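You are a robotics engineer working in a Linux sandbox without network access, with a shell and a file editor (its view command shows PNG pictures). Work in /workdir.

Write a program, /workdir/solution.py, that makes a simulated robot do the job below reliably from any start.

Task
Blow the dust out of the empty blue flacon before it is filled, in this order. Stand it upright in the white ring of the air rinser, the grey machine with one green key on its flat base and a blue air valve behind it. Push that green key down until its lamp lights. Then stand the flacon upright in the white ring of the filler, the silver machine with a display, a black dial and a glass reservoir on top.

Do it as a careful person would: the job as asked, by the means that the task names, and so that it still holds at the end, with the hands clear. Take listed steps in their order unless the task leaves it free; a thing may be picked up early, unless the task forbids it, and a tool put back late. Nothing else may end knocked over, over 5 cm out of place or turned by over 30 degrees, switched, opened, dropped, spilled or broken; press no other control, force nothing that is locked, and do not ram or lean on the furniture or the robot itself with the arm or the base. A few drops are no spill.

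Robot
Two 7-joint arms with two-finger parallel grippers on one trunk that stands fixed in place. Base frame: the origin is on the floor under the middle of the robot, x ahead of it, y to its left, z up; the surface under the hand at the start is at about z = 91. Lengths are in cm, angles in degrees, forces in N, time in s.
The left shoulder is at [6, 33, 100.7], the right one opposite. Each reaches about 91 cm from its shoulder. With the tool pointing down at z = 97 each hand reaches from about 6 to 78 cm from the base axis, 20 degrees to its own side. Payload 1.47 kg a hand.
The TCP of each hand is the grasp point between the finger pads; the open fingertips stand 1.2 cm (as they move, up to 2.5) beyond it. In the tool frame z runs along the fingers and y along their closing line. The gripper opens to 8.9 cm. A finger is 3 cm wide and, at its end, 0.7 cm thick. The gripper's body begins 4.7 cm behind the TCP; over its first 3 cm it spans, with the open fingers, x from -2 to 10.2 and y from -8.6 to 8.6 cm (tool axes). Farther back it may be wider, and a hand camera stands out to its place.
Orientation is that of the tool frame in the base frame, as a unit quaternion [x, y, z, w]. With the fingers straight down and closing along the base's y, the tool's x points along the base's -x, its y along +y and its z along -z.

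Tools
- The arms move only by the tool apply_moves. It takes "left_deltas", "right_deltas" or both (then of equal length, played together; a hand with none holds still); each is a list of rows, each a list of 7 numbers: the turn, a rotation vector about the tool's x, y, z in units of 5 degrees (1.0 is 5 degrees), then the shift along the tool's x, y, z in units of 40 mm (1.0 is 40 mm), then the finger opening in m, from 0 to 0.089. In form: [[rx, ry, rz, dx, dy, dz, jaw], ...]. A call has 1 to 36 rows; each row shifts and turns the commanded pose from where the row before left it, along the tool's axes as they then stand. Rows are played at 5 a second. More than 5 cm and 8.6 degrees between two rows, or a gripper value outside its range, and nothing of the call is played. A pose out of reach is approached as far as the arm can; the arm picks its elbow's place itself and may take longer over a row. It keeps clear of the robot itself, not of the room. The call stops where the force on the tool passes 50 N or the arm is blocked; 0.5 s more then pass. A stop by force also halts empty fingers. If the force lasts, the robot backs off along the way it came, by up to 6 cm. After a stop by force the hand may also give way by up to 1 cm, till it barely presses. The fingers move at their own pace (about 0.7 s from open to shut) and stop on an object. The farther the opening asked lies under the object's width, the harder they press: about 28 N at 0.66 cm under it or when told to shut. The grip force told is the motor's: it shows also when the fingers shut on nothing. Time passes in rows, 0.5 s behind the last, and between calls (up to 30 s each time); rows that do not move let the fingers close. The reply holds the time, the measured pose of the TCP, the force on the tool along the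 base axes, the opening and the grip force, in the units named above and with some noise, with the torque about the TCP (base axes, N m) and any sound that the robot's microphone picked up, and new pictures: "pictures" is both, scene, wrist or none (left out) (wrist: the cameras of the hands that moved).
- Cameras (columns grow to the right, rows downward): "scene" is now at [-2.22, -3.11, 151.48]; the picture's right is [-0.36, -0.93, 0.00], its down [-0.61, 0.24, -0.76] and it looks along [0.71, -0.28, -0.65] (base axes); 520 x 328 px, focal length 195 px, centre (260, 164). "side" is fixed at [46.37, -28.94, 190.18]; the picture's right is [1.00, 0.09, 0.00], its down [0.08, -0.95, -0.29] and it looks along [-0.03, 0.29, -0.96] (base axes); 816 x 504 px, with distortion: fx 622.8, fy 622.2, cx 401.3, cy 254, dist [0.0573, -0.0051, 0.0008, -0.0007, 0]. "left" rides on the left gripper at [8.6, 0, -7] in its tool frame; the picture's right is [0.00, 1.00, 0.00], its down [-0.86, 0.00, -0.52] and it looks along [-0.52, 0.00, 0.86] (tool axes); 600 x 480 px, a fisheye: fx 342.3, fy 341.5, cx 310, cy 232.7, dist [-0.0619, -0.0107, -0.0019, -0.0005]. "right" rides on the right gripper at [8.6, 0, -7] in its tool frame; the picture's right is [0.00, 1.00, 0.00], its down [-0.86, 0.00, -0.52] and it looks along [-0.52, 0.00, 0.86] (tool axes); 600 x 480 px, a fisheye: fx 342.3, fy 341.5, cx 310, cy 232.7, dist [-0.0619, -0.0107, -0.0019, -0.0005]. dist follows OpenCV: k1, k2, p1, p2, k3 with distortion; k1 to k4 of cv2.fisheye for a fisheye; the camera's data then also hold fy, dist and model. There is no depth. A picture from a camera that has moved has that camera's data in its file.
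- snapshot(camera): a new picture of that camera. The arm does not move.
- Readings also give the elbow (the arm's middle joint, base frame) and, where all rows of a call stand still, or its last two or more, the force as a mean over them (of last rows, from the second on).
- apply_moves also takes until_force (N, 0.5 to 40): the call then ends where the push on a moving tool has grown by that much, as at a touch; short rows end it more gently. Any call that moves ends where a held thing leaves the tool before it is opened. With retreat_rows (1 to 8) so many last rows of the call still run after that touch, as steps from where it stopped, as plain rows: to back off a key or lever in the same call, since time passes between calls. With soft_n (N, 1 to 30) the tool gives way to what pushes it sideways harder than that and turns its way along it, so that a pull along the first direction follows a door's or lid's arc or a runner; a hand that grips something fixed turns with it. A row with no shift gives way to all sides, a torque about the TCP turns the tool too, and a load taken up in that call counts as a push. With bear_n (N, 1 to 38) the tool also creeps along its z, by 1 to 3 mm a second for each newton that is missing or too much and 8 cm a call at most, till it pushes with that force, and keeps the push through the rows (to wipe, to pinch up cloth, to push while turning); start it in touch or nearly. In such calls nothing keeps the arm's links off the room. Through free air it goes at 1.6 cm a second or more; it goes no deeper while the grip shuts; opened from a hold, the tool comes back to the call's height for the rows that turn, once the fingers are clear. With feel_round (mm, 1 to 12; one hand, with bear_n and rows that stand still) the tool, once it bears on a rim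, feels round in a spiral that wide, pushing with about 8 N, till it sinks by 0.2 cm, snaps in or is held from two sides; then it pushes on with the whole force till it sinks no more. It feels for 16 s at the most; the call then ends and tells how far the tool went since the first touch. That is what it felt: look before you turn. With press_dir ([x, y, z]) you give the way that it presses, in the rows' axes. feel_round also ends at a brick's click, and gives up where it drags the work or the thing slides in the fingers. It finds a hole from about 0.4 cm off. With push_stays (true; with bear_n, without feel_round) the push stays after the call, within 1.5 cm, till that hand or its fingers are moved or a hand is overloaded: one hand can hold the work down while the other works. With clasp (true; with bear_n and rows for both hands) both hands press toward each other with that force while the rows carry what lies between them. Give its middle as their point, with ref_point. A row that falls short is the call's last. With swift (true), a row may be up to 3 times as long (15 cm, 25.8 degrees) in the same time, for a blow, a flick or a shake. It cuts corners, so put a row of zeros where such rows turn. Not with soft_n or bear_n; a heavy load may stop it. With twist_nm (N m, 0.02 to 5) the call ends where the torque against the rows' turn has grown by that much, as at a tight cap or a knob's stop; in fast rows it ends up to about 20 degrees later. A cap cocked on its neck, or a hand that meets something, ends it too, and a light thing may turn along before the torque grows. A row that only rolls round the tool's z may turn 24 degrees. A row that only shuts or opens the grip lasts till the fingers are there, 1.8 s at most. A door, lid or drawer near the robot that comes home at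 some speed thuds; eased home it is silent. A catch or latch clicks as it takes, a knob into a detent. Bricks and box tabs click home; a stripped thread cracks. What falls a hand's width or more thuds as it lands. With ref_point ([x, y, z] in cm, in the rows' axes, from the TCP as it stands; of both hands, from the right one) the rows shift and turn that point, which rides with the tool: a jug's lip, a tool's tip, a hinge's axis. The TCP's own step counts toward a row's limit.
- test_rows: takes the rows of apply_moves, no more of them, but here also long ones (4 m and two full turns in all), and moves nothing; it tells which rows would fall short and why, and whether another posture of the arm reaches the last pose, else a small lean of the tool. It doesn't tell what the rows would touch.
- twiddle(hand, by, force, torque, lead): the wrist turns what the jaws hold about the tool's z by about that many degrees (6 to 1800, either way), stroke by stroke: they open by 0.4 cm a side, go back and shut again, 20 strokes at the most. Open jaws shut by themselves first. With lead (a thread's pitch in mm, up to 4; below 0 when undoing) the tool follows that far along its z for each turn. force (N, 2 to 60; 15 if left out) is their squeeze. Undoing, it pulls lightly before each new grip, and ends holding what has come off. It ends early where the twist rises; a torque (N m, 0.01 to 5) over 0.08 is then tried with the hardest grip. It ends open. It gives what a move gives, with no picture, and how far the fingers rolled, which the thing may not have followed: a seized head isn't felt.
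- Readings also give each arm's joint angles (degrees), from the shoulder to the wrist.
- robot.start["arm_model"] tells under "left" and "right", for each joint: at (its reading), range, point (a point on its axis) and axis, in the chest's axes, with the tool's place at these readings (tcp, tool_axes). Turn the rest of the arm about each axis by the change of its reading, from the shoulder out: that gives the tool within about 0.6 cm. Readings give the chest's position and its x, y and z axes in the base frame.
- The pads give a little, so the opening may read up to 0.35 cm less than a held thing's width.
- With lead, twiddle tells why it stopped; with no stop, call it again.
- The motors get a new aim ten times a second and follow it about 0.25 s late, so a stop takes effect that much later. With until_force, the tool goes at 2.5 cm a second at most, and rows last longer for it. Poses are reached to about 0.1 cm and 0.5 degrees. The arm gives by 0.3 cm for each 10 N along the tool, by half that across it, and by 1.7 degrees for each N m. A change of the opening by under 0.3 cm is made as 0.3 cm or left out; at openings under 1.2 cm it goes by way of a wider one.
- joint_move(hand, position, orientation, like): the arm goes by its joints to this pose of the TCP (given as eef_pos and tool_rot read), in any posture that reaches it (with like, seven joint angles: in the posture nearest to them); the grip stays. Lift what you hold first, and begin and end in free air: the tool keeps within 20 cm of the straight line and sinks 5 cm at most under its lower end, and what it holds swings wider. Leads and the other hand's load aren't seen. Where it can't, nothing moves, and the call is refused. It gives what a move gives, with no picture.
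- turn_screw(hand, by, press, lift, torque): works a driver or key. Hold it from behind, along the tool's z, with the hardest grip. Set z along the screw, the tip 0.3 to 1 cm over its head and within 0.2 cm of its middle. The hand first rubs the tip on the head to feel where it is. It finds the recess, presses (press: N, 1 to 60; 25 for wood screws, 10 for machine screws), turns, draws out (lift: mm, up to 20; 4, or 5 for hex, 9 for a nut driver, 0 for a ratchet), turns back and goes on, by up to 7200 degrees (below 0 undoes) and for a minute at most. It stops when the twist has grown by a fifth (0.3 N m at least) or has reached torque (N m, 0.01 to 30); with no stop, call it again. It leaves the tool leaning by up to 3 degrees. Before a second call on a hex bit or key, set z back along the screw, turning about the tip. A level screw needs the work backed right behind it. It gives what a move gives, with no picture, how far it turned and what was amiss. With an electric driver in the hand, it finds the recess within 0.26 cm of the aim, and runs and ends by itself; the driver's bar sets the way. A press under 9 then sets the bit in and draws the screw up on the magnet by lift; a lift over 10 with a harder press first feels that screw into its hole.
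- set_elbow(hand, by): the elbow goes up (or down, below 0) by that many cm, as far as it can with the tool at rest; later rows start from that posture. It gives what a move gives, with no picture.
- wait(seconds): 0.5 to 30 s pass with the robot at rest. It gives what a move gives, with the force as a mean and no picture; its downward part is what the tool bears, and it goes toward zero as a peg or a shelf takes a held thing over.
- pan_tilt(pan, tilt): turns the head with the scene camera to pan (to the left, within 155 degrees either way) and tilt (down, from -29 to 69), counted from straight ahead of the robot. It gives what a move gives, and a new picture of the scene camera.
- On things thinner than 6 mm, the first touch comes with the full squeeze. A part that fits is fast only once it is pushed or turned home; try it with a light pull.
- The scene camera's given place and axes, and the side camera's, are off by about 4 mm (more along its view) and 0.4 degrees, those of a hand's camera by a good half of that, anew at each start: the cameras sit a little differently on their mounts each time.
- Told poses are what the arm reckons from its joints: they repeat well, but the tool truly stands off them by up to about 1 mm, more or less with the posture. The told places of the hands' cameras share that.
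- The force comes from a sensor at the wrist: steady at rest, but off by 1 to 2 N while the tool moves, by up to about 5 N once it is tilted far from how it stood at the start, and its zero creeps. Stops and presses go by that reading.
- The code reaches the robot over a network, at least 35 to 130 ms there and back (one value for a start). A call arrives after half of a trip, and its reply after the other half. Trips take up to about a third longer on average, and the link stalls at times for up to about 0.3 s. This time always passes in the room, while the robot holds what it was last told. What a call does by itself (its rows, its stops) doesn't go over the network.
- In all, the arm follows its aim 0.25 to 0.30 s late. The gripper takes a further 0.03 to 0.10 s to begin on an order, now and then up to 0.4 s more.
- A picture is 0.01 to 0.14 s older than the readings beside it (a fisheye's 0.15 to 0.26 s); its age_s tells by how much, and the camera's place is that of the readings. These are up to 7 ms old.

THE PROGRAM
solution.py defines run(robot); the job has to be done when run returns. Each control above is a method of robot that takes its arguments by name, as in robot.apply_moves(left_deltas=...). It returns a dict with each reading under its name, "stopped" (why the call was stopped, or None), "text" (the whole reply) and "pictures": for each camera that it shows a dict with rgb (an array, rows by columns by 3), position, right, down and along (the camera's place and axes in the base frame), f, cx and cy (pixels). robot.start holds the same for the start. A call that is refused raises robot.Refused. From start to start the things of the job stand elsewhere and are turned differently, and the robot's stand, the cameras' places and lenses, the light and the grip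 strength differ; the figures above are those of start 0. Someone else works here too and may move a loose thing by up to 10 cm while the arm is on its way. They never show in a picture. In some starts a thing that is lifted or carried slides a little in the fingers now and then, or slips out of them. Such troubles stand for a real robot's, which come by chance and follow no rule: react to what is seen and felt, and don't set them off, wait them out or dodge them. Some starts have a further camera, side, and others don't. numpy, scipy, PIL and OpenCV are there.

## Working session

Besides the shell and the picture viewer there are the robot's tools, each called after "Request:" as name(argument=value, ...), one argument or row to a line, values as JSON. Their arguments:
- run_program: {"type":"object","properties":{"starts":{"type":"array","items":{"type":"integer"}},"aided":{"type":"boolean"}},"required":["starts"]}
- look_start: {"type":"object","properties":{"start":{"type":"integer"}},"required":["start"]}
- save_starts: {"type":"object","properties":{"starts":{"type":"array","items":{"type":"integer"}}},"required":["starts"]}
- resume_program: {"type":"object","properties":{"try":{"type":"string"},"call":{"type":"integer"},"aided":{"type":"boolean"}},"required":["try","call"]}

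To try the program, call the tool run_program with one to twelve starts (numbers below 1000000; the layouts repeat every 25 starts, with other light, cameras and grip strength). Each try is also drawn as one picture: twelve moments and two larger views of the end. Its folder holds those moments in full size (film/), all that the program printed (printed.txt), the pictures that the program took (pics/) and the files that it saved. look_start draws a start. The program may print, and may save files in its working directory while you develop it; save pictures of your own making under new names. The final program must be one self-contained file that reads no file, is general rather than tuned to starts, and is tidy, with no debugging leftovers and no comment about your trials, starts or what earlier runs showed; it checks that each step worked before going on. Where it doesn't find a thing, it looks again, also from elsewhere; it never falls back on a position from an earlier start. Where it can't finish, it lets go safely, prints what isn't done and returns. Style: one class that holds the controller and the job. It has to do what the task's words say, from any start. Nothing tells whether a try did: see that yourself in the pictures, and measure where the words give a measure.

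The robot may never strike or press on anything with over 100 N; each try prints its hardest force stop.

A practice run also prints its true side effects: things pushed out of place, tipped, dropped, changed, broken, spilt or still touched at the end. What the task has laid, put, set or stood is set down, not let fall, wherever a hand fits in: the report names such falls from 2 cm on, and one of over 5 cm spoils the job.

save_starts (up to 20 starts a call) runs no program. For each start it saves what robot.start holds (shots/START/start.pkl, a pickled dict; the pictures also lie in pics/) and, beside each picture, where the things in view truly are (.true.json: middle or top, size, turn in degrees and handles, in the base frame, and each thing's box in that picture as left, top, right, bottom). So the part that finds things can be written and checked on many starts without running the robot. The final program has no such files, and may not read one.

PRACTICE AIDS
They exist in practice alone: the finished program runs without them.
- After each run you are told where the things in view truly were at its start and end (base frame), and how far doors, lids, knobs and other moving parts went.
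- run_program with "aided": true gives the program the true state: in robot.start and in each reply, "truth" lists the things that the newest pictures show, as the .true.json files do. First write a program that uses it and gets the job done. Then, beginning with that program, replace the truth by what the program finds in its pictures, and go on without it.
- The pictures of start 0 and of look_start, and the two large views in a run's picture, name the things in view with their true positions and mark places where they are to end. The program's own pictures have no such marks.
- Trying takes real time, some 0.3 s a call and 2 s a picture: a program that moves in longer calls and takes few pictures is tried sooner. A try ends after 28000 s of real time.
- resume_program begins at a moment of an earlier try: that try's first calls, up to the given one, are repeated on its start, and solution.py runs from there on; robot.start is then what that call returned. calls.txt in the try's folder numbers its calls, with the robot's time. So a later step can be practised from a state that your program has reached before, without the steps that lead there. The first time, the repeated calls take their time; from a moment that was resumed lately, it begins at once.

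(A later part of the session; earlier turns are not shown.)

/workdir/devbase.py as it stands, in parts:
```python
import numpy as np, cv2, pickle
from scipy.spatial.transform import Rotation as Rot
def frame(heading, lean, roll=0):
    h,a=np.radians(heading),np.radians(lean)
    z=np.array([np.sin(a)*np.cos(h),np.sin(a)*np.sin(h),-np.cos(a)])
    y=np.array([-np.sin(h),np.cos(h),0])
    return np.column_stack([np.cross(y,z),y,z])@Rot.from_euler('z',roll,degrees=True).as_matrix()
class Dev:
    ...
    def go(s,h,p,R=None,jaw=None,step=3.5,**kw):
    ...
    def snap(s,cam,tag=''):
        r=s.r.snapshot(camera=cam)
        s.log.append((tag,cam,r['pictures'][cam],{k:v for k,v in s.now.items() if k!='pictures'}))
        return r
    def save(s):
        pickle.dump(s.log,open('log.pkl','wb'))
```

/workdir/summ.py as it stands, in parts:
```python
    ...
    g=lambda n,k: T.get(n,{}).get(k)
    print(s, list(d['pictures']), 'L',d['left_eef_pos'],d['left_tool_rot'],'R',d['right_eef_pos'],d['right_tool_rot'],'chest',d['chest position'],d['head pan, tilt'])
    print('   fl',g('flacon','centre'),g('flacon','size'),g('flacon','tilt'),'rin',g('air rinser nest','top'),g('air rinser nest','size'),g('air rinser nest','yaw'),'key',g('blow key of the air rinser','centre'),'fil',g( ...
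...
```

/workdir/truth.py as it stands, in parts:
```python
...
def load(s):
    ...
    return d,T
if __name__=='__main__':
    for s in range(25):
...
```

View /workdir/runs/003_start0/film.png

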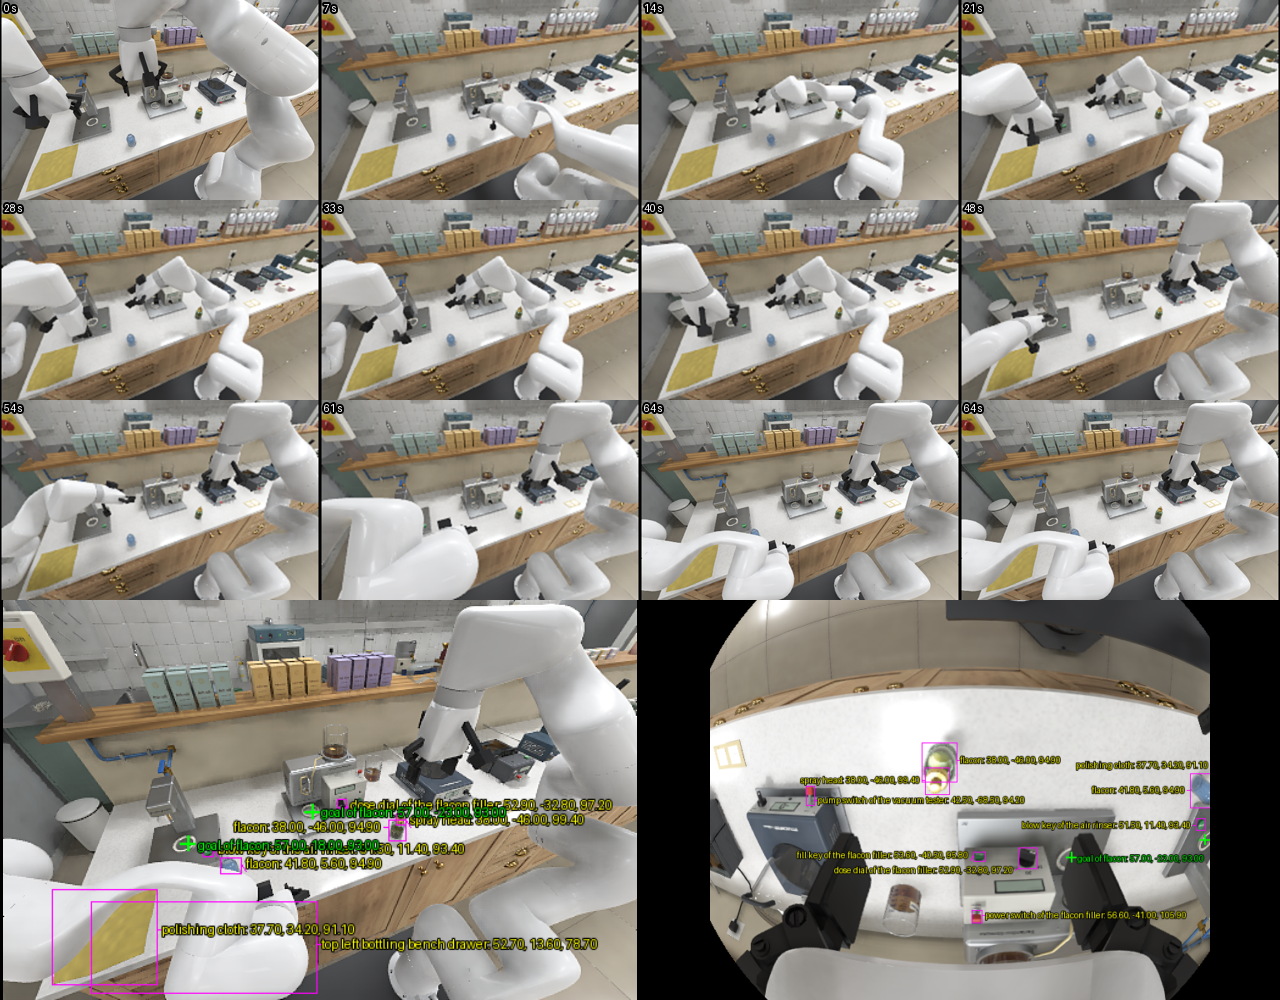

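```bash
cd /workdir; cat > tile.py <<'E'
import sys, cv2, numpy as np
def tile(ims,cols,out):
    H=max(i.shape[0] for i in ims);W=max(i.shape[1] for i in ims)
    ims=[np.pad(i,((0,H-i.shape[0]),(0,W-i.shape[1]),(0,0))) for i in ims]
    while len(ims)%cols: ims.append(np.zeros_like(ims[0]))
    cv2.imwrite(out,np.vstack([np.hstack(ims[i:i+cols]) for i in range(0,len(ims),cols)]))
if __name__=='__main__':
    cols=int(sys.argv[1]); sc=float(sys.argv[2]); ims=[]
    for f in sys.argv[3:]:
        im=cv2.imread(f)
        if 'left' in f or 'right' in f: im=np.ascontiguousarray(im[::-1,::-1])
        im=cv2.resize(im,None,fx=sc,fy=sc,interpolation=cv2.INTER_CUBIC if sc>1 else cv2.INTER_AREA)
        cv2.putText(im,f.split('/')[-1][:-4],(5,20),0,0.6,(0,0,255),2); ims.append(im)
    tile(ims,cols,'v/t.png')
E
P=runs/003_start0/pics; python3 tile.py 3 1 $P/003_right.png $P/006_right.png $P/011_right.png $P/039_left.png $P/044_left.png $P/049_left.png $P/016_right.png $P/019_right.png $P/029_right.png
```

```text
(no output)
```

View /workdir/v/t.png

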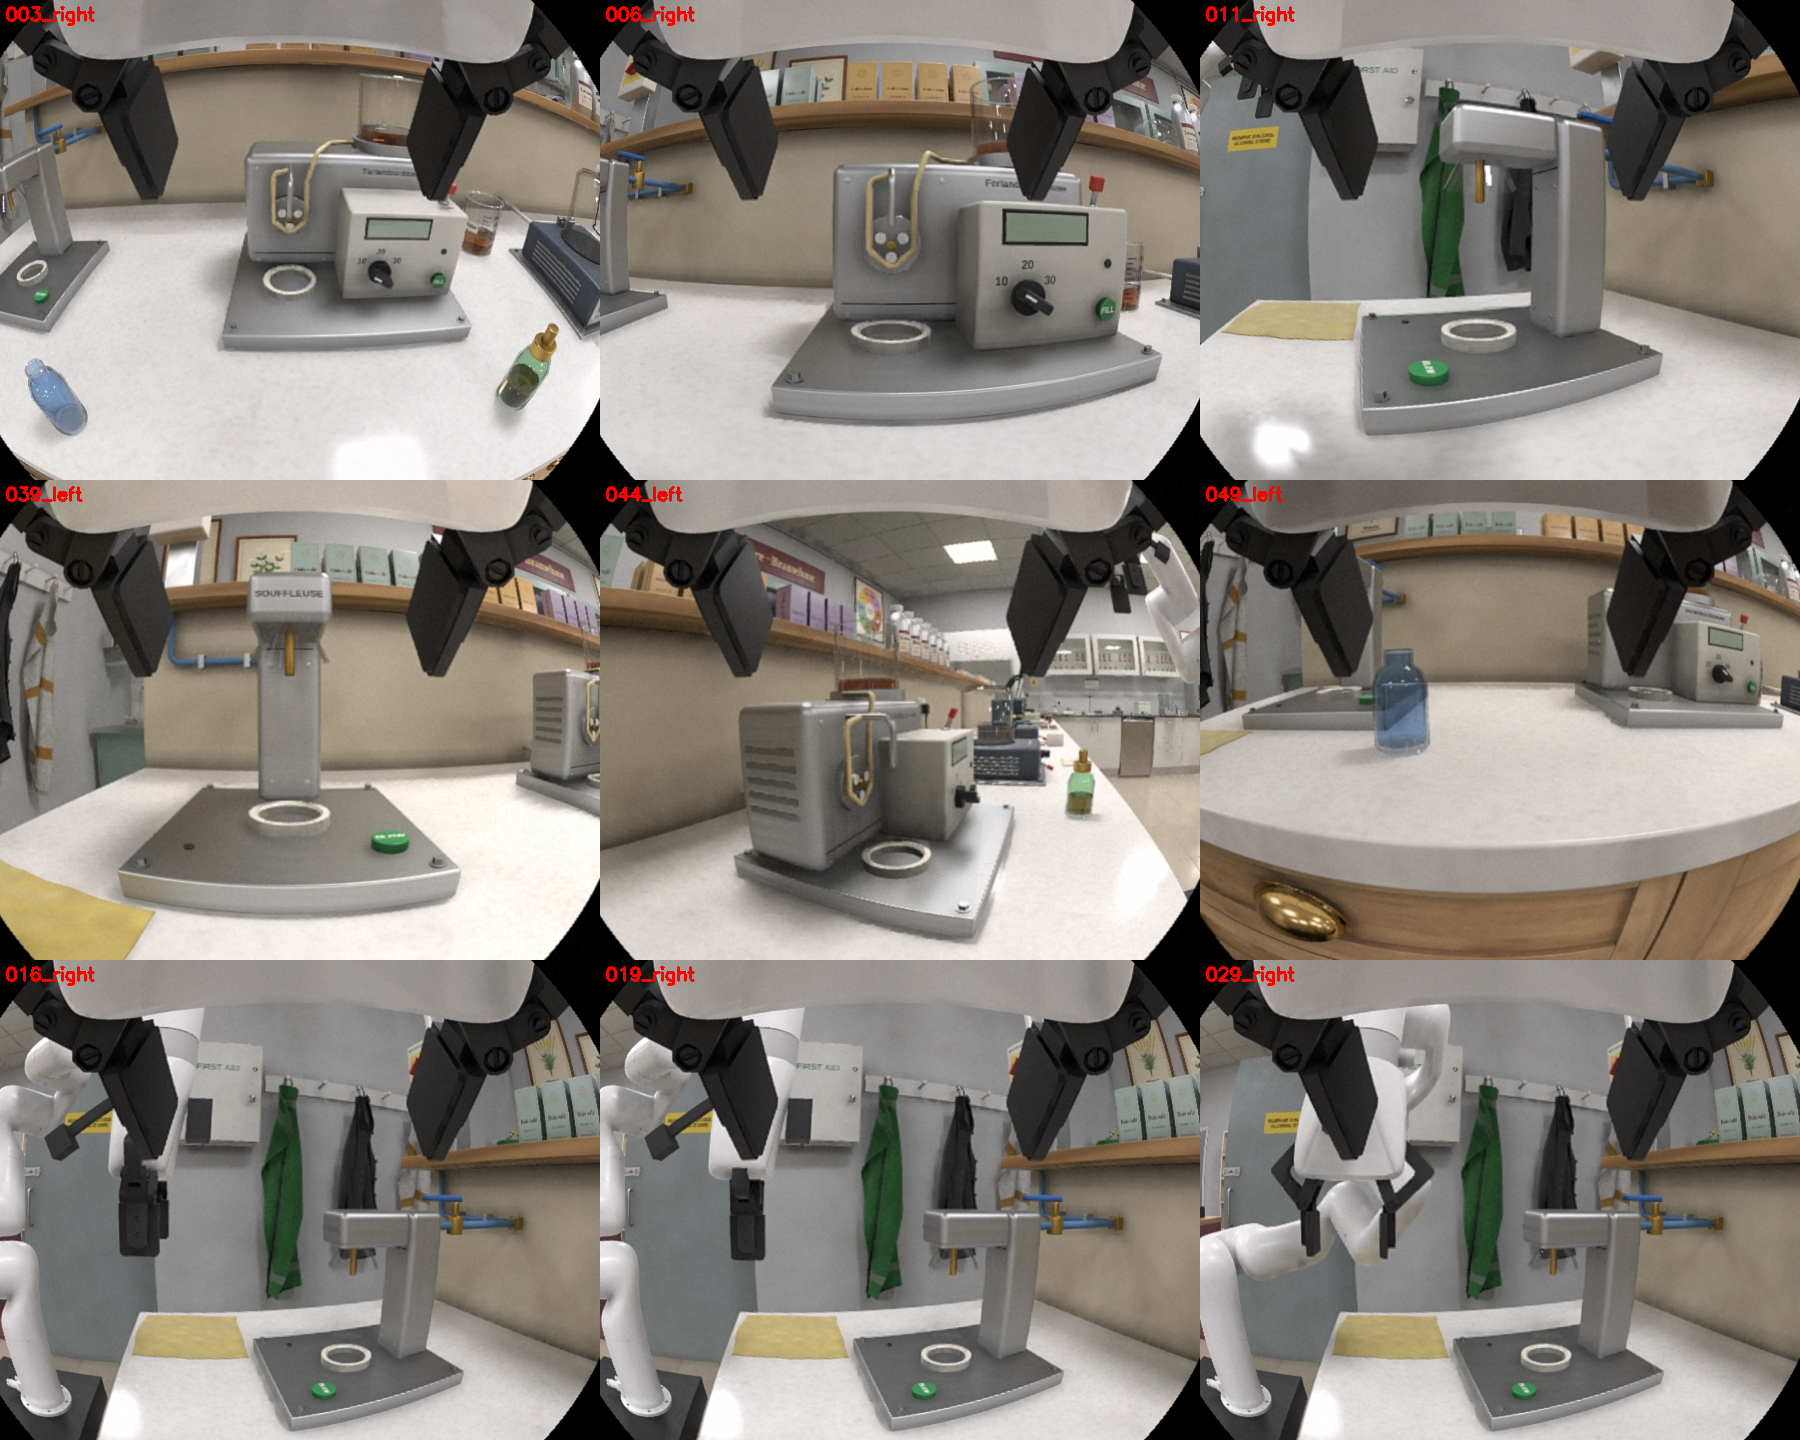

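```bash
cd /workdir; cat > geo.py <<'E'
import numpy as np, cv2, json, pickle
def loadpic(f):
    p=json.load(open(f[:-4]+'.json')); p={k:(np.array(v) if isinstance(v,list) else v) for k,v in p.items()}
    p['rgb']=cv2.imread(f)[:,:,::-1]; return p
def project(p,X):
    X=np.asarray(X,float); d=X-p['position']
    x,y,z=d@p['right'],d@p['down'],d@p['along']
    fy=p.get('fy',p['f']); k=p.get('dist')
    if p.get('model')=='fisheye':
        r=np.hypot(x,y)+1e-9; t=np.arctan2(r,z); t2=t*t
        s=t*(1+t2*(k[0]+t2*(k[1]+t2*(k[2]+t2*k[3]))))/r
        s=np.where(t<1.35,s,1e3); x,y=x*s,y*s
    else:
        z=np.maximum(z,1e-3); x,y=x/z,y/z
        if k is not None:
            r2=x*x+y*y; s=1+r2*(k[0]+r2*(k[1]+r2*k[4]))
            x,y=x*s+2*k[2]*x*y+k[3]*(r2+2*x*x),y*s+k[2]*(r2+2*y*y)+2*k[3]*x*y
    return np.stack([p['cx']+p['f']*x,p['cy']+fy*y],-1)
def rect(p,O,U,V,ur,vr,ppc=25,grid=True):
    us=np.arange(ur[0],ur[1],1/ppc); vs=np.arange(vr[1],vr[0],-1/ppc)
    X=np.array(O,float)+us[None,:,None]*np.array(U,float)+vs[:,None,None]*np.array(V,float)
    uv=project(p,X).astype(np.float32)-0.5
    im=cv2.remap(np.ascontiguousarray(p['rgb'][:,:,::-1]),uv[...,0],uv[...,1],cv2.INTER_CUBIC)
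    if grid:
        ov=im.copy()
        for u in range(int(np.ceil(ur[0])),int(ur[1])+1):
            x=int(round((u-ur[0])*ppc)); cv2.line(ov,(x,0),(x,im.shape[0]),(0,0,255) if u%5==0 else (255,255,0),1)
        for v in range(int(np.ceil(vr[0])),int(vr[1])+1):
            y=int(round((vr[1]-v)*ppc)); cv2.line(ov,(0,y),(im.shape[1],y),(0,0,255) if v%5==0 else (255,255,0),1)
        im=cv2.addWeighted(im,.7,ov,.3,0)
        for u in range(int(np.ceil(ur[0])),int(ur[1])+1):
            if u%5==0: cv2.putText(im,str(u),(int((u-ur[0])*ppc)+2,12),0,.45,(0,0,255),1)
        for v in range(int(np.ceil(vr[0])),int(vr[1])+1):
            if v%5==0: cv2.putText(im,str(v),(2,int((vr[1]-v)*ppc)-2),0,.45,(0,0,255),1)
    return im
E
python3 - <<'E'
from geo import *; from tile import tile
P='runs/003_start0/pics/'
L=lambda n: loadpic(P+n+'.png')
ims=[rect(L('011_right'),[57,18,0],[1,0,0],[0,0,1],(-11,11),(90,116)),
rect(L('039_left'),[57,18,0],[0,-1,0],[0,0,1],(-11,11),(90,116)),
rect(L('044_left'),[57,-23,0],[-1,0,0],[0,0,1],(-11,11),(90,116)),
rect(L('006_right'),[54,-23,0],[0,-1,0],[0,0,1],(-7,15),(90,116)),
rect(L('016_right'),[35,14,110],[1,0,0],[0,0,1],(-13,9),(-4,22)),
rect(L('029_right'),[35,14,110],[1,0,0],[0,0,1],(-11,11),(-4,22))]
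tile(ims,3,'v/t.png')
E
```

```text
(no output)
```

View /workdir/v/t.png

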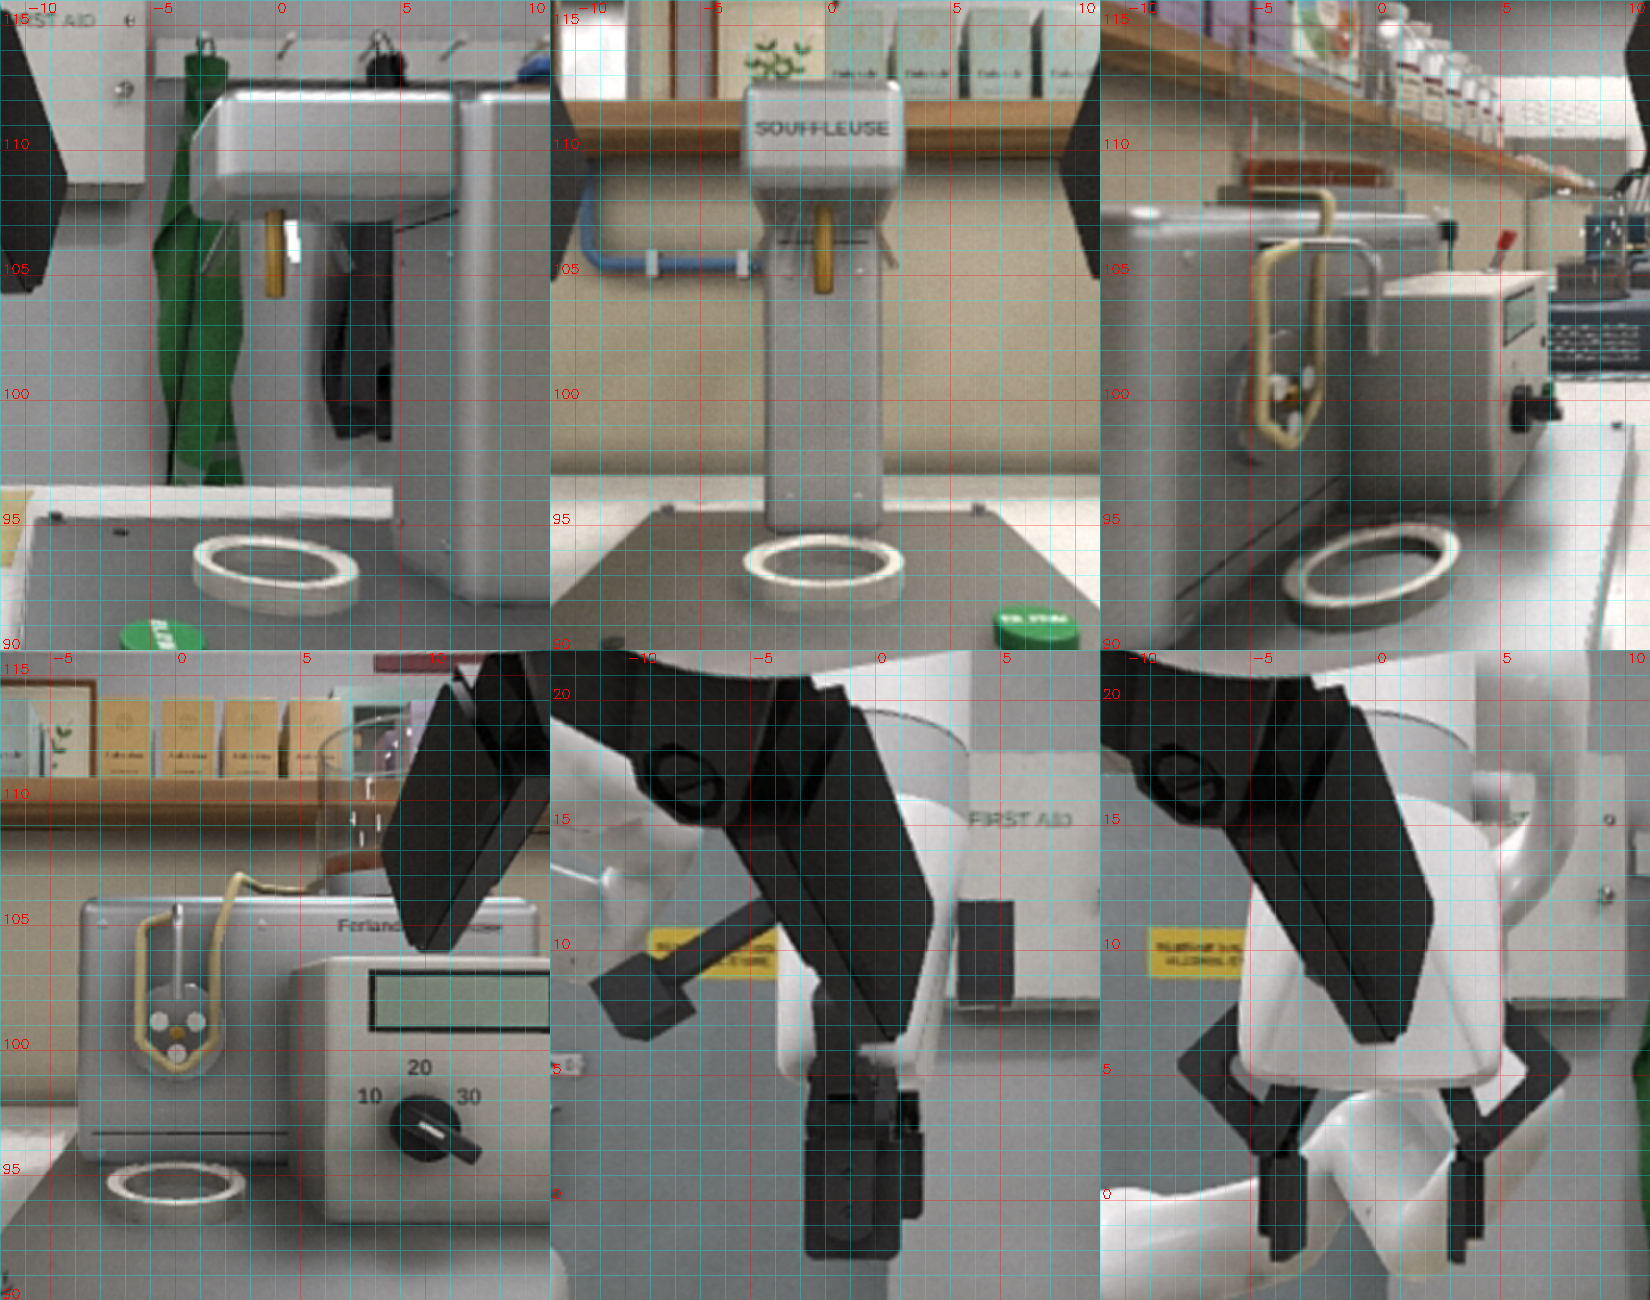

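```bash
cd /workdir; python3 - <<'E'
from geo import *; from tile import tile
P='runs/003_start0/pics/'
L=lambda n: loadpic(P+n+'.png')
def side(p,c,ur,vr,ppc):
    d=np.array(c[:2])-p['position'][:2]; d/=np.linalg.norm(d)
    im=rect(p,[c[0],c[1],0],[d[1],-d[0],0],[0,0,1],ur,vr,ppc); return im
ims=[side(L('006_right'),[57,-23],(-4,4),(91.5,104),60),
side(L('044_left'),[57,-23],(-4,4),(91.5,104),60),
side(L('049_left'),[41.8,5.6],(-4,4),(89.5,102),60),
]
tile(ims,3,'v/t.png')
E
```

```text
(no output)
```

View /workdir/v/t.png

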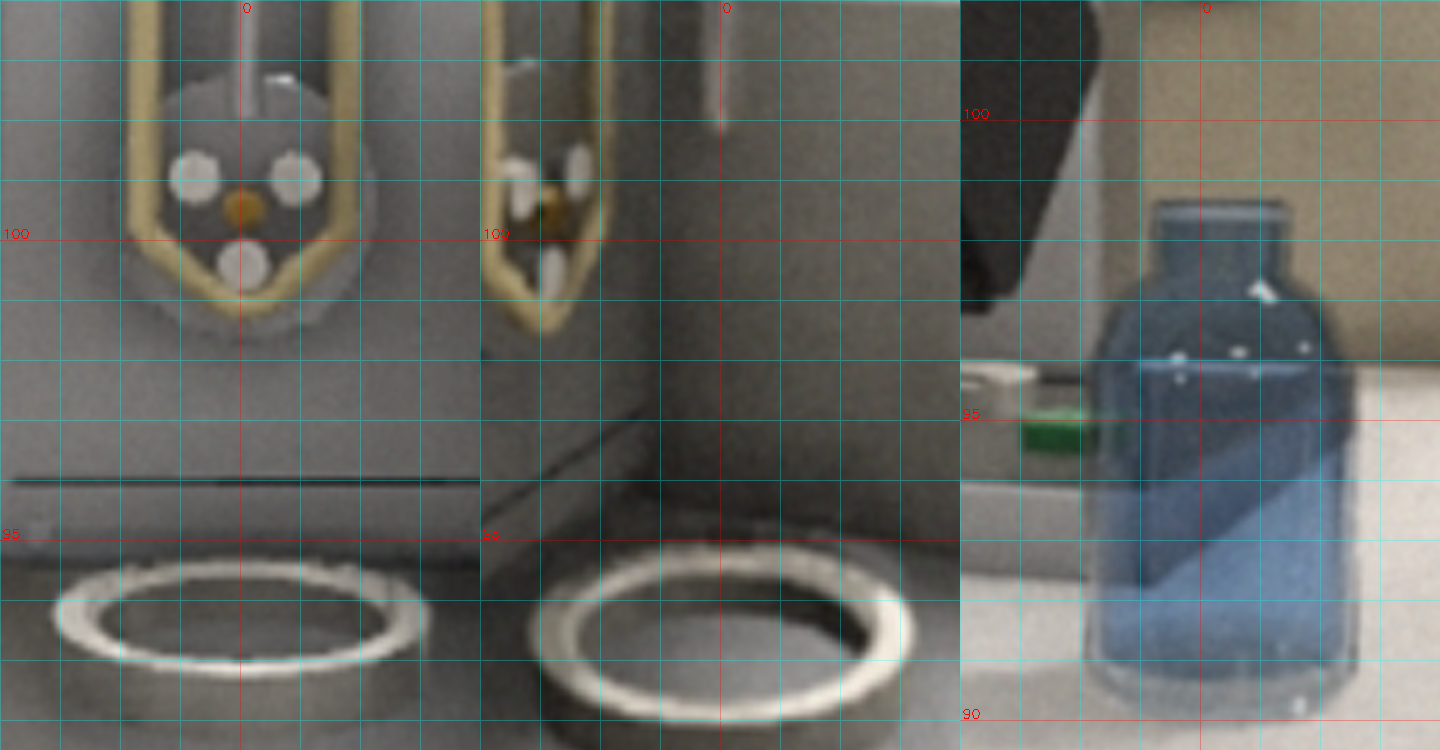

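```bash
cd /workdir; sed -i "s/^import numpy as np, cv2, pickle/import numpy as np, cv2, pickle\nnp.set_printoptions(suppress=True,precision=2)/" devbase.py; cat > ex2.py <<'E'
def run(robot):
    d=Dev(robot)
    d.go('right',[40.8,-0.8-12,125.8],frame(10,59),jaw=.089)
    d.go('left',[56,8,116],frame(30,0),jaw=.044)
    d.go('right',[40.8,-0.8,125.8],frame(30,59))
    d.snap('right','front44')
    for j in (.065,.089,0):
        d.go('left',[56,8,116],frame(30,0),jaw=j); d.go('left',[56,8,116],frame(30,0)); d.snap('right','front%g'%j)
    d.go('left',[56,8,116],frame(120,0)); d.snap('right','side0')
    d.go('left',[56,8,116],frame(120,0),jaw=.044); d.go('left',[56,8,116],frame(120,0));d.snap('right','side44')
    d.go('left',[56,8,116],frame(210,0));d.snap('right','back44')
    d.go('left',[56,8,122],frame(120,0));d.snap('right','side44low')
    d.go('left',[56,8,113],frame(120,0));d.snap('right','side44high')
    d.save()
    r=robot.test_rows(right_deltas=[[0,0,0,0,0,20,.089]]); print(r)
    r=robot.test_rows(right_deltas=[[0,0,0,0,0,-1,.089]]); print(r)
    r=robot.set_elbow(hand='right',by=5); print({k:v for k,v in r.items() if k not in('truth',)})
E
cat devbase.py ex2.py > solution.py
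```

```text
(no output)
```

Request:
run_program(
  starts=[5],
  aided=true,
)

```text
start 5: the program ran to its end; ended at 33 s after 27 calls; force stops 0; side effects: none; picture: runs/004_start5/film.png
truly, at the start (base frame, cm): flacon middle [52.3, 4.8, 94.9], turned 64.0 degrees; air rinser nest top [77.0, 18.0, 93.0], turned -90.0 degrees; blow key of the air rinser middle [71.5, 11.4, 93.4], slid to -0.0 (shut 0.0, open 0.3); filler nest top [77.0, -23.0, 93.0], turned -90.0 degrees
truly, at the end (base frame, cm): flacon middle [52.3, 4.8, 94.9], turned 64.0 degrees; air rinser nest top [77.0, 18.0, 93.0], turned -90.0 degrees; blow key of the air rinser middle [71.5, 11.4, 93.4], slid to -0.0 (shut 0.0, open 0.3); filler nest top [77.0, -23.0, 93.0], turned -90.0 degrees; polishing cloth middle [57.7, 34.2, 91.1], its own corners [[66.0, 25.4, 91.1], [66.6, 42.1, 91.2], [49.9, 42.8, 91.1], [49.3, 26.1, 91.2]], 100% lying open; air valve of the air rinser middle [90.8, 18.0, 113.5], turned to 90.0 degrees (shut 0.0, open 90.0); top left bottling bench drawer middle [72.7, 13.6, 78.7], slid to 0.0 (shut 0.0, open 47.5)
truly, parts that move: blow key of the air rinser slides from 0 (shut) to 3 (open) mm: -0 at the start, -0 to -0 on the way, -0 at the end; air valve of the air rinser turns from 0 (shut) to 90 (open) degrees: 90 at the start, 90 to 90 on the way, 90 at the end; top left bottling bench drawer slides from 0 (shut) to 475 (open) mm: 0 at the start, 0 to 0 on the way, 0 at the end
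me': 'filler nest', 'top': [77.0, -23.0, 93.0], 'size': [4.9, 4.9], 'yaw': -90.0}, {'name': 'polishing cloth', 'centre': [57.7, 34.2, 91.1], 'corners': [[49.3, 26.1, 91.2], [66.0, 25.4, 91.1], [66.6, 42.1, 91.2], [49.9, 42.8, 91.1]], 'top_z': 91.2, 'own_corners': [[66.0, 25.4, 91.1], [66.6, 42.1, 91.2], [49.9, 42.8, 91.1], [49.3, 26.1, 91.2]], 'lies_open': 1.0}, {'name': 'air valve of the air rinser', 'centre': [90.8, 18.0, 113.5], 'handles': [[89.3, 18.0, 113.7]], 'moves': 'turns', 'axis': [0.0, 0.0, 1.0], 'pivot': [93.0, 18.0, 111.3], 'now': 90.0, 'shut_open': [0.0, 90.0]}, {'name': 'top left bottling bench drawer', 'centre': [72.7, 13.6, 78.7], 'handles': [[49.6, 13.6, 80.3]], 'moves': 'slides', 'axis': [-1.0, 0.0, 0.0], 'now': 0.0, 'shut_open': [0.0, 47.5]}], 'pictures': {}}
{'stopped': None, 'text': 'time_s: 32.6\nleft_eef_pos: [55.94, 7.94, 112.98]\nleft_tool_rot: [0.865, -0.501, -0.001, 0.001]\nleft_ft_force: [0.0, 0.0, 0.3]\nleft_torque: [-0.01, -0.02, 0.0]\nleft_opening: 4.41\nleft_finger_force: 0.1\nleft_joint angles: [43.0, 21.5, -23.7, 63.7, 8.7, 96.5, -38.4]\nleft_elbow: [18.52, 24.21, 126.2]\nright_eef_pos: [40.8, -0.75, 125.75]\nright_tool_rot: [-0.222, 0.841, 0.127, 0.477]\nright_ft_force: [0.1, 0.3, -0.4]\nright_torque: [0.04, 0.02, -0.02]\nright_opening: 8.89\nright_finger_force: 0.1\nright_joint angles: [46.3, -34.0, 0.1, 128.4, -28.7, 30.8, -146.0]\nright_elbow: [-2.3, -41.7, 127.88]\nright hand out of reach, approached as far as the arm can: row 1\nchest position: [-0.0, -0.03, 100.72]\nchest axes: [[1.0, 0.0, 0.0], [0.0, 1.0, 0.0], [0.0, 0.0, 1.0]]\nhead pan, tilt: [12.3, 42.1]', 'time_s': 32.6, 'left_eef_pos': [55.94, 7.94, 112.98], 'left_tool_rot': [0.865, -0.501, -0.001, 0.001], 'left_ft_force': [0.0, 0.0, 0.3], 'left_torque': [-0.01, -0.02, 0.0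], 'left_opening': 4.41, 'left_finger_force': 0.1, 'left_joint angles': [43.0, 21.5, -23.7, 63.7, 8.7, 96.5, -38.4], 'left_elbow': [18.52, 24.21, 126.2], 'right_eef_pos': [40.8, -0.75, 125.75], 'right_tool_rot': [-0.222, 0.841, 0.127, 0.477], 'right_ft_force': [0.1, 0.3, -0.4], 'right_torque': [0.04, 0.02, -0.02], 'right_opening': 8.89, 'right_finger_force': 0.1, 'right_joint angles': [46.3, -34.0, 0.1, 128.4, -28.7, 30.8, -146.0], 'right_elbow': [-2.3, -41.7, 127.88], 'right hand out of reach, approached as far as the arm can': 'row 1', 'chest position': [-0.0, -0.03, 100.72], 'chest axes': [[1.0, 0.0, 0.0], [0.0, 1.0, 0.0], [0.0, 0.0, 1.0]], 'head pan, tilt': [12.3, 42.1], 'pictures': {}}
```

```bash
cd /workdir; cut -c1-420 runs/004_start5/printed.txt | tail -5; python3 - <<'E'
from geo import *; from tile import tile
from scipy.spatial.transform import Rotation as Rot
log=pickle.load(open('runs/004_start5/log.pkl','rb'))
ims=[]
for tag,cam,p,now in log:
    if tag in ('side44low',): continue
    P=np.array(now['left_eef_pos']); R=Rot.from_quat(now['left_tool_rot']).as_matrix()
    U=R[:,0] if 'side' in tag else R[:,1]
    im=rect(p,P,U,-R[:,2],(-8,13) if 'side' in tag else (-10.5,10.5),(-4,20),22)
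    cv2.putText(im,tag+str(np.round(R.T@(p['position']-P),1)),(5,30),0,.5,(0,0,255),1)
    ims.append(im)
tile(ims,4,'v/t.png')
E
```

```text
left goal [ 56.   8. 122.] at [ 55.89   8.18 119.43] angerr 36.1 J [32.8, 39.3, -25.9, 21.6, 18.5, 120.7, -2.0] F [0.9, 0.1, -0.2] open 4.41 None
left goal [ 56.   8. 113.] at [ 55.93   7.94 112.96] angerr 0.2 J [43.0, 21.5, -23.7, 63.7, 8.7, 96.5, -38.4] F [0.2, -0.1, 0.1] open 4.41 None
{'stopped': None, 'text': 'right hand would fall short: row 1 (row 1: the arm would meet the other arm; short by 50.0 cm and 0.0 degrees; no clear posture reaches the last pose from here)', 'right hand would fall short': 'row 1 (row 1: the arm would meet the other arm; short by 50.0 cm and 0.0 degrees; no clear posture reaches the last pose from here)', 'truth': [{'name': 'flacon', 'centre': [52.3, 4.8, 94.9], 'size'
{'stopped': None, 'text': 'every row is in reach', 'every row is in reach': '', 'truth': [{'name': 'flacon', 'centre': [52.3, 4.8, 94.9], 'size': [4.4, 4.4, 7.8], 'yaw': 64.0, 'tilt': 0, 'foot_top_z': [91.0, 98.8]}, {'name': 'air rinser nest', 'top': [77.0, 18.0, 93.0], 'size': [4.9, 4.9], 'yaw': -90.0}, {'name': 'blow key of the air rinser', 'centre': [71.5, 11.4, 93.4], 'handles': [[71.5, 11.4, 93.8]], 'moves': 'sl
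{'stopped': None, 'text': 'time_s: 32.6\nleft_eef_pos: [55.94, 7.94, 112.98]\nleft_tool_rot: [0.865, -0.501, -0.001, 0.001]\nleft_ft_force: [0.0, 0.0, 0.3]\nleft_torque: [-0.01, -0.02, 0.0]\nleft_opening: 4.41\nleft_finger_force: 0.1\nleft_joint angles: [43.0, 21.5, -23.7, 63.7, 8.7, 96.5, -38.4]\nleft_elbow: [18.52, 24.21, 126.2]\nright_eef_pos: [40.8, -0.75, 125.75]\nright_tool_rot: [-0.222, 0.841, 0.127, 0.477]\nr
```

View /workdir/v/t.png

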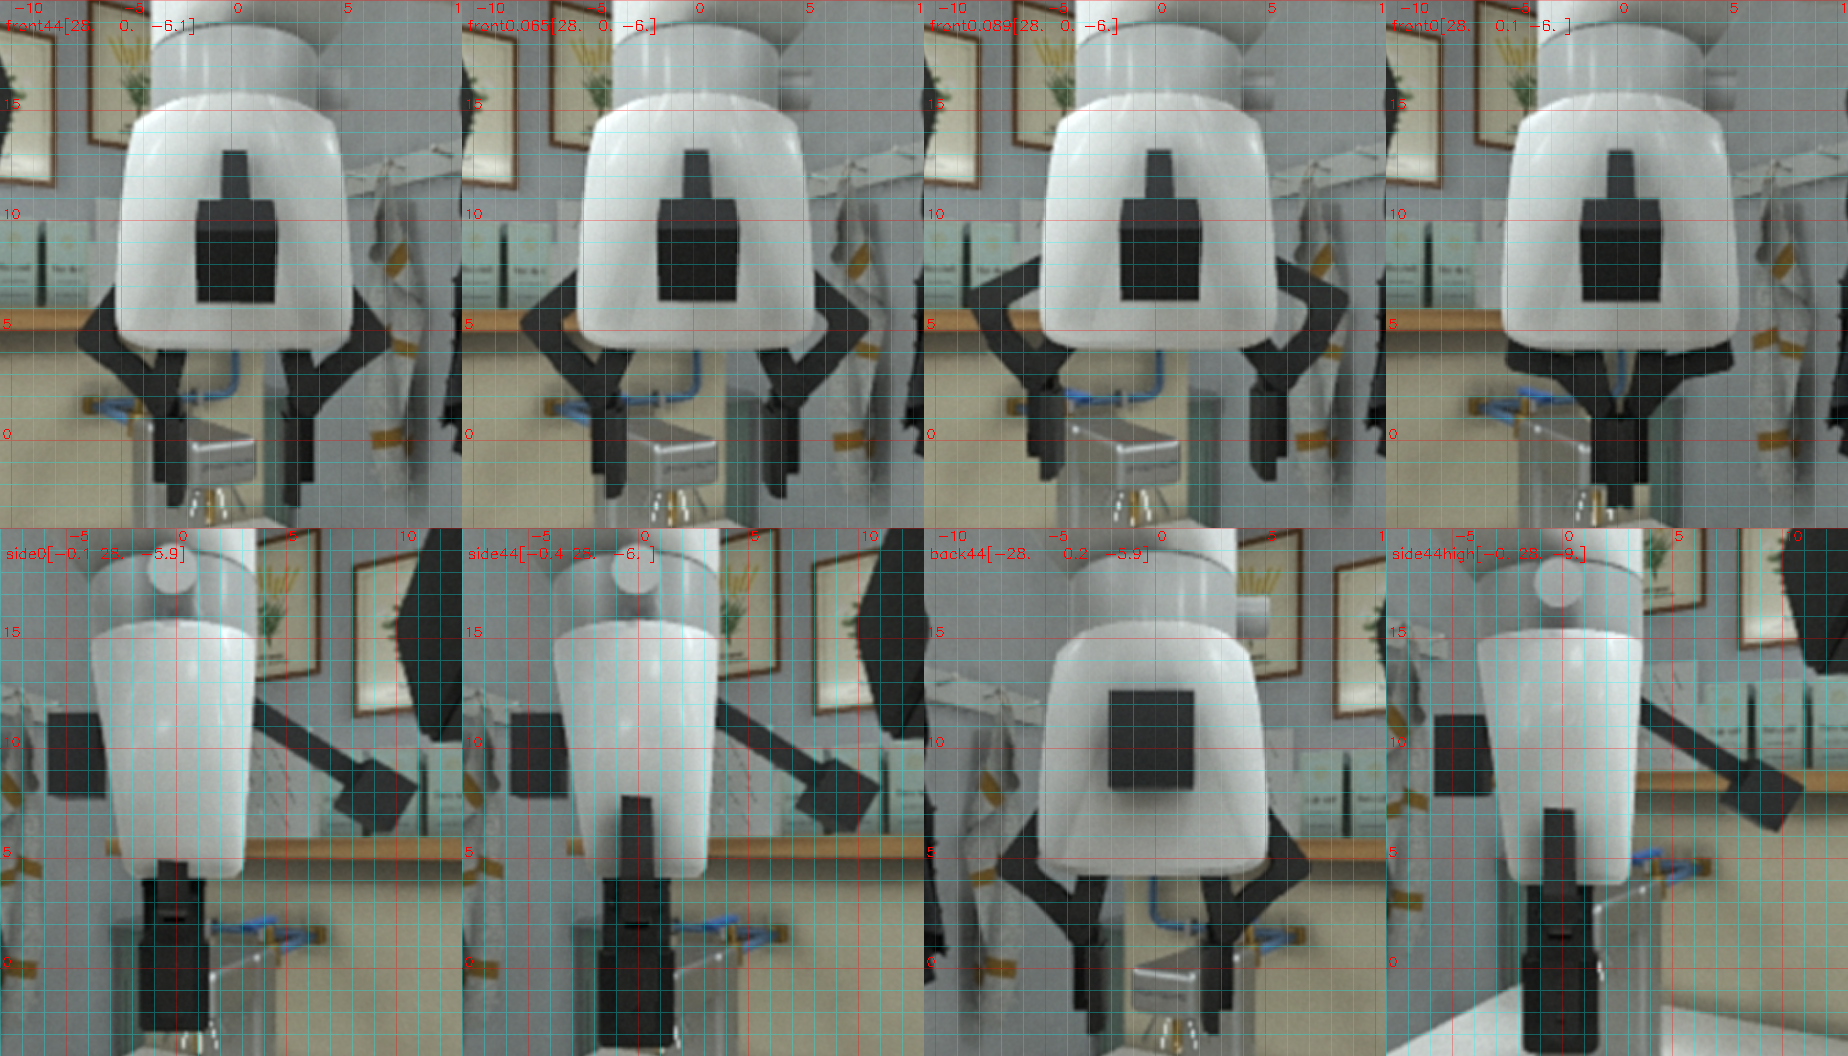

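```bash
cd /workdir; cat > kin.py <<'E'
import numpy as np, pickle
from scipy.spatial.transform import Rotation as Rot
from devbase import frame
class Arm:
    def __init__(s,start,h):
        m=start['arm_model'][h]; C=np.array(start['chest axes']).T; c=np.array(start['chest position'])
        s.q0=np.radians(m['at']); s.lim=np.radians(m['range'])
        s.pt=np.array(m['point'])@C.T+c; s.ax=np.array(m['axis'])@C.T; s.ax/=np.linalg.norm(s.ax,axis=1)[:,None]
        s.tcp=C@np.array(m['tcp'])+c; s.R=Rot.from_matrix(C@np.array(m['tool_axes']).T).as_matrix()
    def fk(s,q):
        R=np.eye(3);t=np.zeros(3);P=[];A=[]
        Rs=Rot.from_rotvec(s.ax*(q-s.q0)[:,None]).as_matrix()
        for i in range(7):
            P.append(R@s.pt[i]+t);A.append(R@s.ax[i])
            t=R@(s.pt[i]-Rs[i]@s.pt[i])+t;R=R@Rs[i]
        return R@s.tcp+t,R@s.R,np.array(P),np.array(A)
    def jac(s,q):
        p,R,P,A=s.fk(q); return p,R,np.vstack([np.cross(A,p-P).T/100,A.T*.3])
    def ik(s,q,p,R,n=30,W=None):
        q=q.copy()
        for _ in range(n):
            p1,R1,J=s.jac(q)
            e=np.r_[(p-p1)/100,Rot.from_matrix(R@R1.T).as_rotvec()*.3]
            if np.linalg.norm(e)<1e-4: break
            free=np.ones(7) if W is None else W.copy()
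            for _ in range(3):
                Jw=J*free
                dq=free*(Jw.T@np.linalg.solve(Jw@Jw.T+1e-5*np.eye(6),e))
                bad=((q+dq<s.lim[:,0])|(q+dq>s.lim[:,1]))&(free>0)
                if not bad.any():break
                free[bad]=0
            q=np.clip(q+dq*min(1,.2/(np.abs(dq).max()+1e-9)),*s.lim.T)
        return q,np.linalg.norm(e)*100
    def follow(s,q,p,R,W=None):
        p0,R0,_,_=s.fk(q); rv=Rot.from_matrix(R0.T@R).as_rotvec()
        n=int(max(1,np.linalg.norm(p-p0)/1.5,np.linalg.norm(rv)/.05))
        for k in range(1,n+1):
            q,e=s.ik(q,p0+(p-p0)*k/n,R0@Rot.from_rotvec(rv*k/n).as_matrix(),W=W)
        return q,e
E
python3 - <<'E'
from kin import *
import re
for run,st in (('003_start0',0),('004_start5',5)):
  d=pickle.load(open(f'shots/{st}/start.pkl','rb'))
  A={h:Arm(d,h) for h in('left','right')}
  q={h:A[h].q0.copy() for h in A}
  for l in open(f'runs/{run}/printed.txt'):
    m=re.match(r'(left|right) goal.*J (\[.*?\])',l)
    if not m: continue
    h=m[1]; qq=np.radians(eval(m[2])); p,R,P,_=A[h].fk(qq)
    if np.abs(qq-q[h]).max()>.03:
        q1,e=A[h].follow(q[h],p,R)
        print(h,p.round(1),np.degrees(qq).round(0),'sim-real',np.degrees(q1-qq).round(0),'elbow',P[3].round(0))
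    q[h]=qq
E
```

```text
left [ 28.   40.1 121.9] [  46.  -48.  -25.  105.  -21.  119. -162.] sim-real [-8.  3.  2.  1.  3. -2. -5.] elbow [ -5.  48. 124.]
right [ 34.  -22.9 115. ] [  35.  -56.   -2.  139.  -19.   72. -144.] sim-real [-0.  0.  0.  0.  0. -0. -0.] elbow [-11. -45. 121.]
right [ 42.  -23.  105.1] [  15.  -54.    0.  168.  -46.   17. -127.] sim-real [ 0.  0. -0. -0. -1.  0.  0.] elbow [-14. -38. 122.]
right [ 42.  -22.9 111.9] [  23.  -57.   -2.  158.  -39.   31. -133.] sim-real [-0. -0.  0.  0.  0. -0. -0.] elbow [-14. -42. 121.]
right [ 50.   0. 112.] [ 110.  -45.  -68.  129.  -48.   21. -174.] sim-real [-0.  0.  0.  0.  1. -0. -1.] elbow [ 17. -50. 123.]
right [ 52.1   2.  105.3] [ 128.  -75.  -77.  123.  -75.   37. -175.] sim-real [-0.  0. -0.  0.  0. -0. -0.] elbow [ 27. -52. 109.]
right [ 50.   -0.  113.7] [ 122.  -66.  -65.  124.  -71.   42. -162.] sim-real [ 0. -1.  0. -0. -1.  1.  0.] elbow [ 24. -53. 114.]
right [ 42.3  -6.1 116.8] [ 122.  -92.  -48.  131.  -68.   66. -175.] sim-real [-0.  0. -0.  0.  0. -0. -0.] elbow [ 25. -56. 103.]
left [ 35.   14.  110.1] [  54.  -26.  -15.  119.   -7.   86. -140.] sim-real [ 0. -0. -0. -0. -0.  0.  0.] elbow [  2.  41. 129.]
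left [ 35.1  14.  110. ] [ 146.  -80.  -41.  112.  -56.  128. -175.] sim-real [ 1. -1.  1. -0. -1.  1.  1.] elbow [ 31.  46. 110.]
left [ 34.9  13.9 115. ] [ 130.  -58.  -45.  105.  -42.  116. -100.] sim-real [-0.  0. -0.  0.  0. -0. -0.] elbow [ 23.  48. 119.]
right [ 29.9 -42.  122.1] [  81.  -61.  -30.   99.  -36.  133. -140.] sim-real [ 0. -0.  0. -0. -0.  0.  0.] elbow [  5. -57. 119.]
left [ 42.   18.  111.9] [110. -76. -35. 149. -90. 100. -98.] sim-real [-0.  0.  0. -0.  0. -0.  0.] elbow [ 18.  58. 112.]
left [ 42.   18.1 105.1] [106. -82. -43. 159. -98.  96. -94.] sim-real [ 0. -0. -0.  0. -0.  0. -0.] elbow [ 17.  59. 109.]
left [ 42.  18. 114.] [ 111.  -75.  -33.  146.  -89.  101. -100.] sim-real [ 0. -0. -0.  0. -0.  0.  0.] elbow [ 19.  57. 113.]
left [ 48.1  -5.  114. ] [ 142.  -86.  -57.  121.  -94.   66. -151.] sim-real [ 0. -0.  0.  0. -0.  0. -0.] elbow [ 32.  47. 106.]
left [ 49.4  -6.5 110.2] [ 142.  -88.  -64.  120.  -95.   60. -158.] sim-real [ 1. -3.  1.  0. -2.  3. -0.] elbow [ 32.  47. 104.]
left [ 48.   -4.9 114. ] [ 140.  -84.  -59.  121.  -92.   64. -151.] sim-real [ 0. -0.  0.  0. -0.  0. -0.] elbow [ 31.  48. 107.]
left [ 24.  -2. 116.] [146. -34. -38. 118. -63. 107. -74.] sim-real [-0.  0.  0.  0.  0. -0. -0.] elbow [ 19.  38. 127.]
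left [ 26.9  -1.9 100. ] [144. -36. -52. 138. -72.  88. -61.] sim-real [ 0. -0. -0. -0. -0.  0.  0.] elbow [ 20.  38. 126.]
right [ 40.8 -12.9 125.9] [  35.  -47.    4.  134.  -33.   42. -138.] sim-real [-0. -0.  0.  0.  0. -0. -0.] elbow [ -9. -43. 125.]
left [ 56.   8. 116.] [  35.   24.  -14.   53.    6.  103. -127.] sim-real [ 1.  0. -2. -0.  1.  0. -0.] elbow [ 20.  24. 125.]
right [ 40.8  -0.8 125.8] [  46.  -34.    0.  128.  -29.   31. -146.] sim-real [-1. -0.  0.  0.  1. -0. -0.] elbow [ -2. -42. 128.]
left [ 56.    8.  116.1] [ 43.  26. -28.  52.  12. 104. -40.] sim-real [-1. -0.  2.  0. -1. -0.  0.] elbow [ 20.  23. 125.]
left [ 56.   8. 116.] [ 43.  26. -28.  52.  12. 105. -39.] sim-real [ 0.  0. -0. -0.  0.  0. -0.] elbow [ 20.  23. 125.]
left [ 55.9   7.9 116.1] [ 49.  27. -38.  53.  17. 105.  48.] sim-real [ 2.  1. -3. -0.  2.  0. -1.] elbow [ 20.  22. 125.]
left [ 55.9   8.2 119.5] [ 33.  39. -26.  22.  18. 121.  -2.] sim-real [ 1. -1. -2.  3.  0. -1. -1.] elbow [ 26.  23. 120.]
left [ 55.9   7.9 113. ] [ 43.  22. -24.  64.   9.  96. -38.] sim-real [-20.  31. -68. -65.  84.  33.   3.] elbow [ 19.  24. 126.]
```

```bash
cd /workdir; python3 - <<'E'
from geo import *; from tile import tile; from truth import load
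ims=[]
d,T=load(2); r=np.array(T['air rinser nest']['top']); f=np.array(T['filler nest']['top'])
p=d['pictures']['side']
ims.append(rect(p,r,[0,-1,0],[1,0,0],(-13,13),(-12,18),18))
ims.append(rect(p,f,[0,-1,0],[1,0,0],(-9,24),(-12,18),18))
ims.append(rect(p,f+[0,0,14],[0,-1,0],[1,0,0],(-9,24),(-12,18),18))
tile(ims,3,'v/t.png')
ims=[]
for s in range(25):
    d,T=load(s); r=np.array(T['air rinser nest']['top'])
    im=rect(d['pictures']['right'],r-[0,0,0],[0,-1,0],[1,0,0],(-15,95),(-35,15),3.2,False); cv2.putText(im,str(s),(3,15),0,.5,(0,0,255),1); ims.append(im)
tile(ims,5,'v/t2.png')
E
```

```text
(no output)
```

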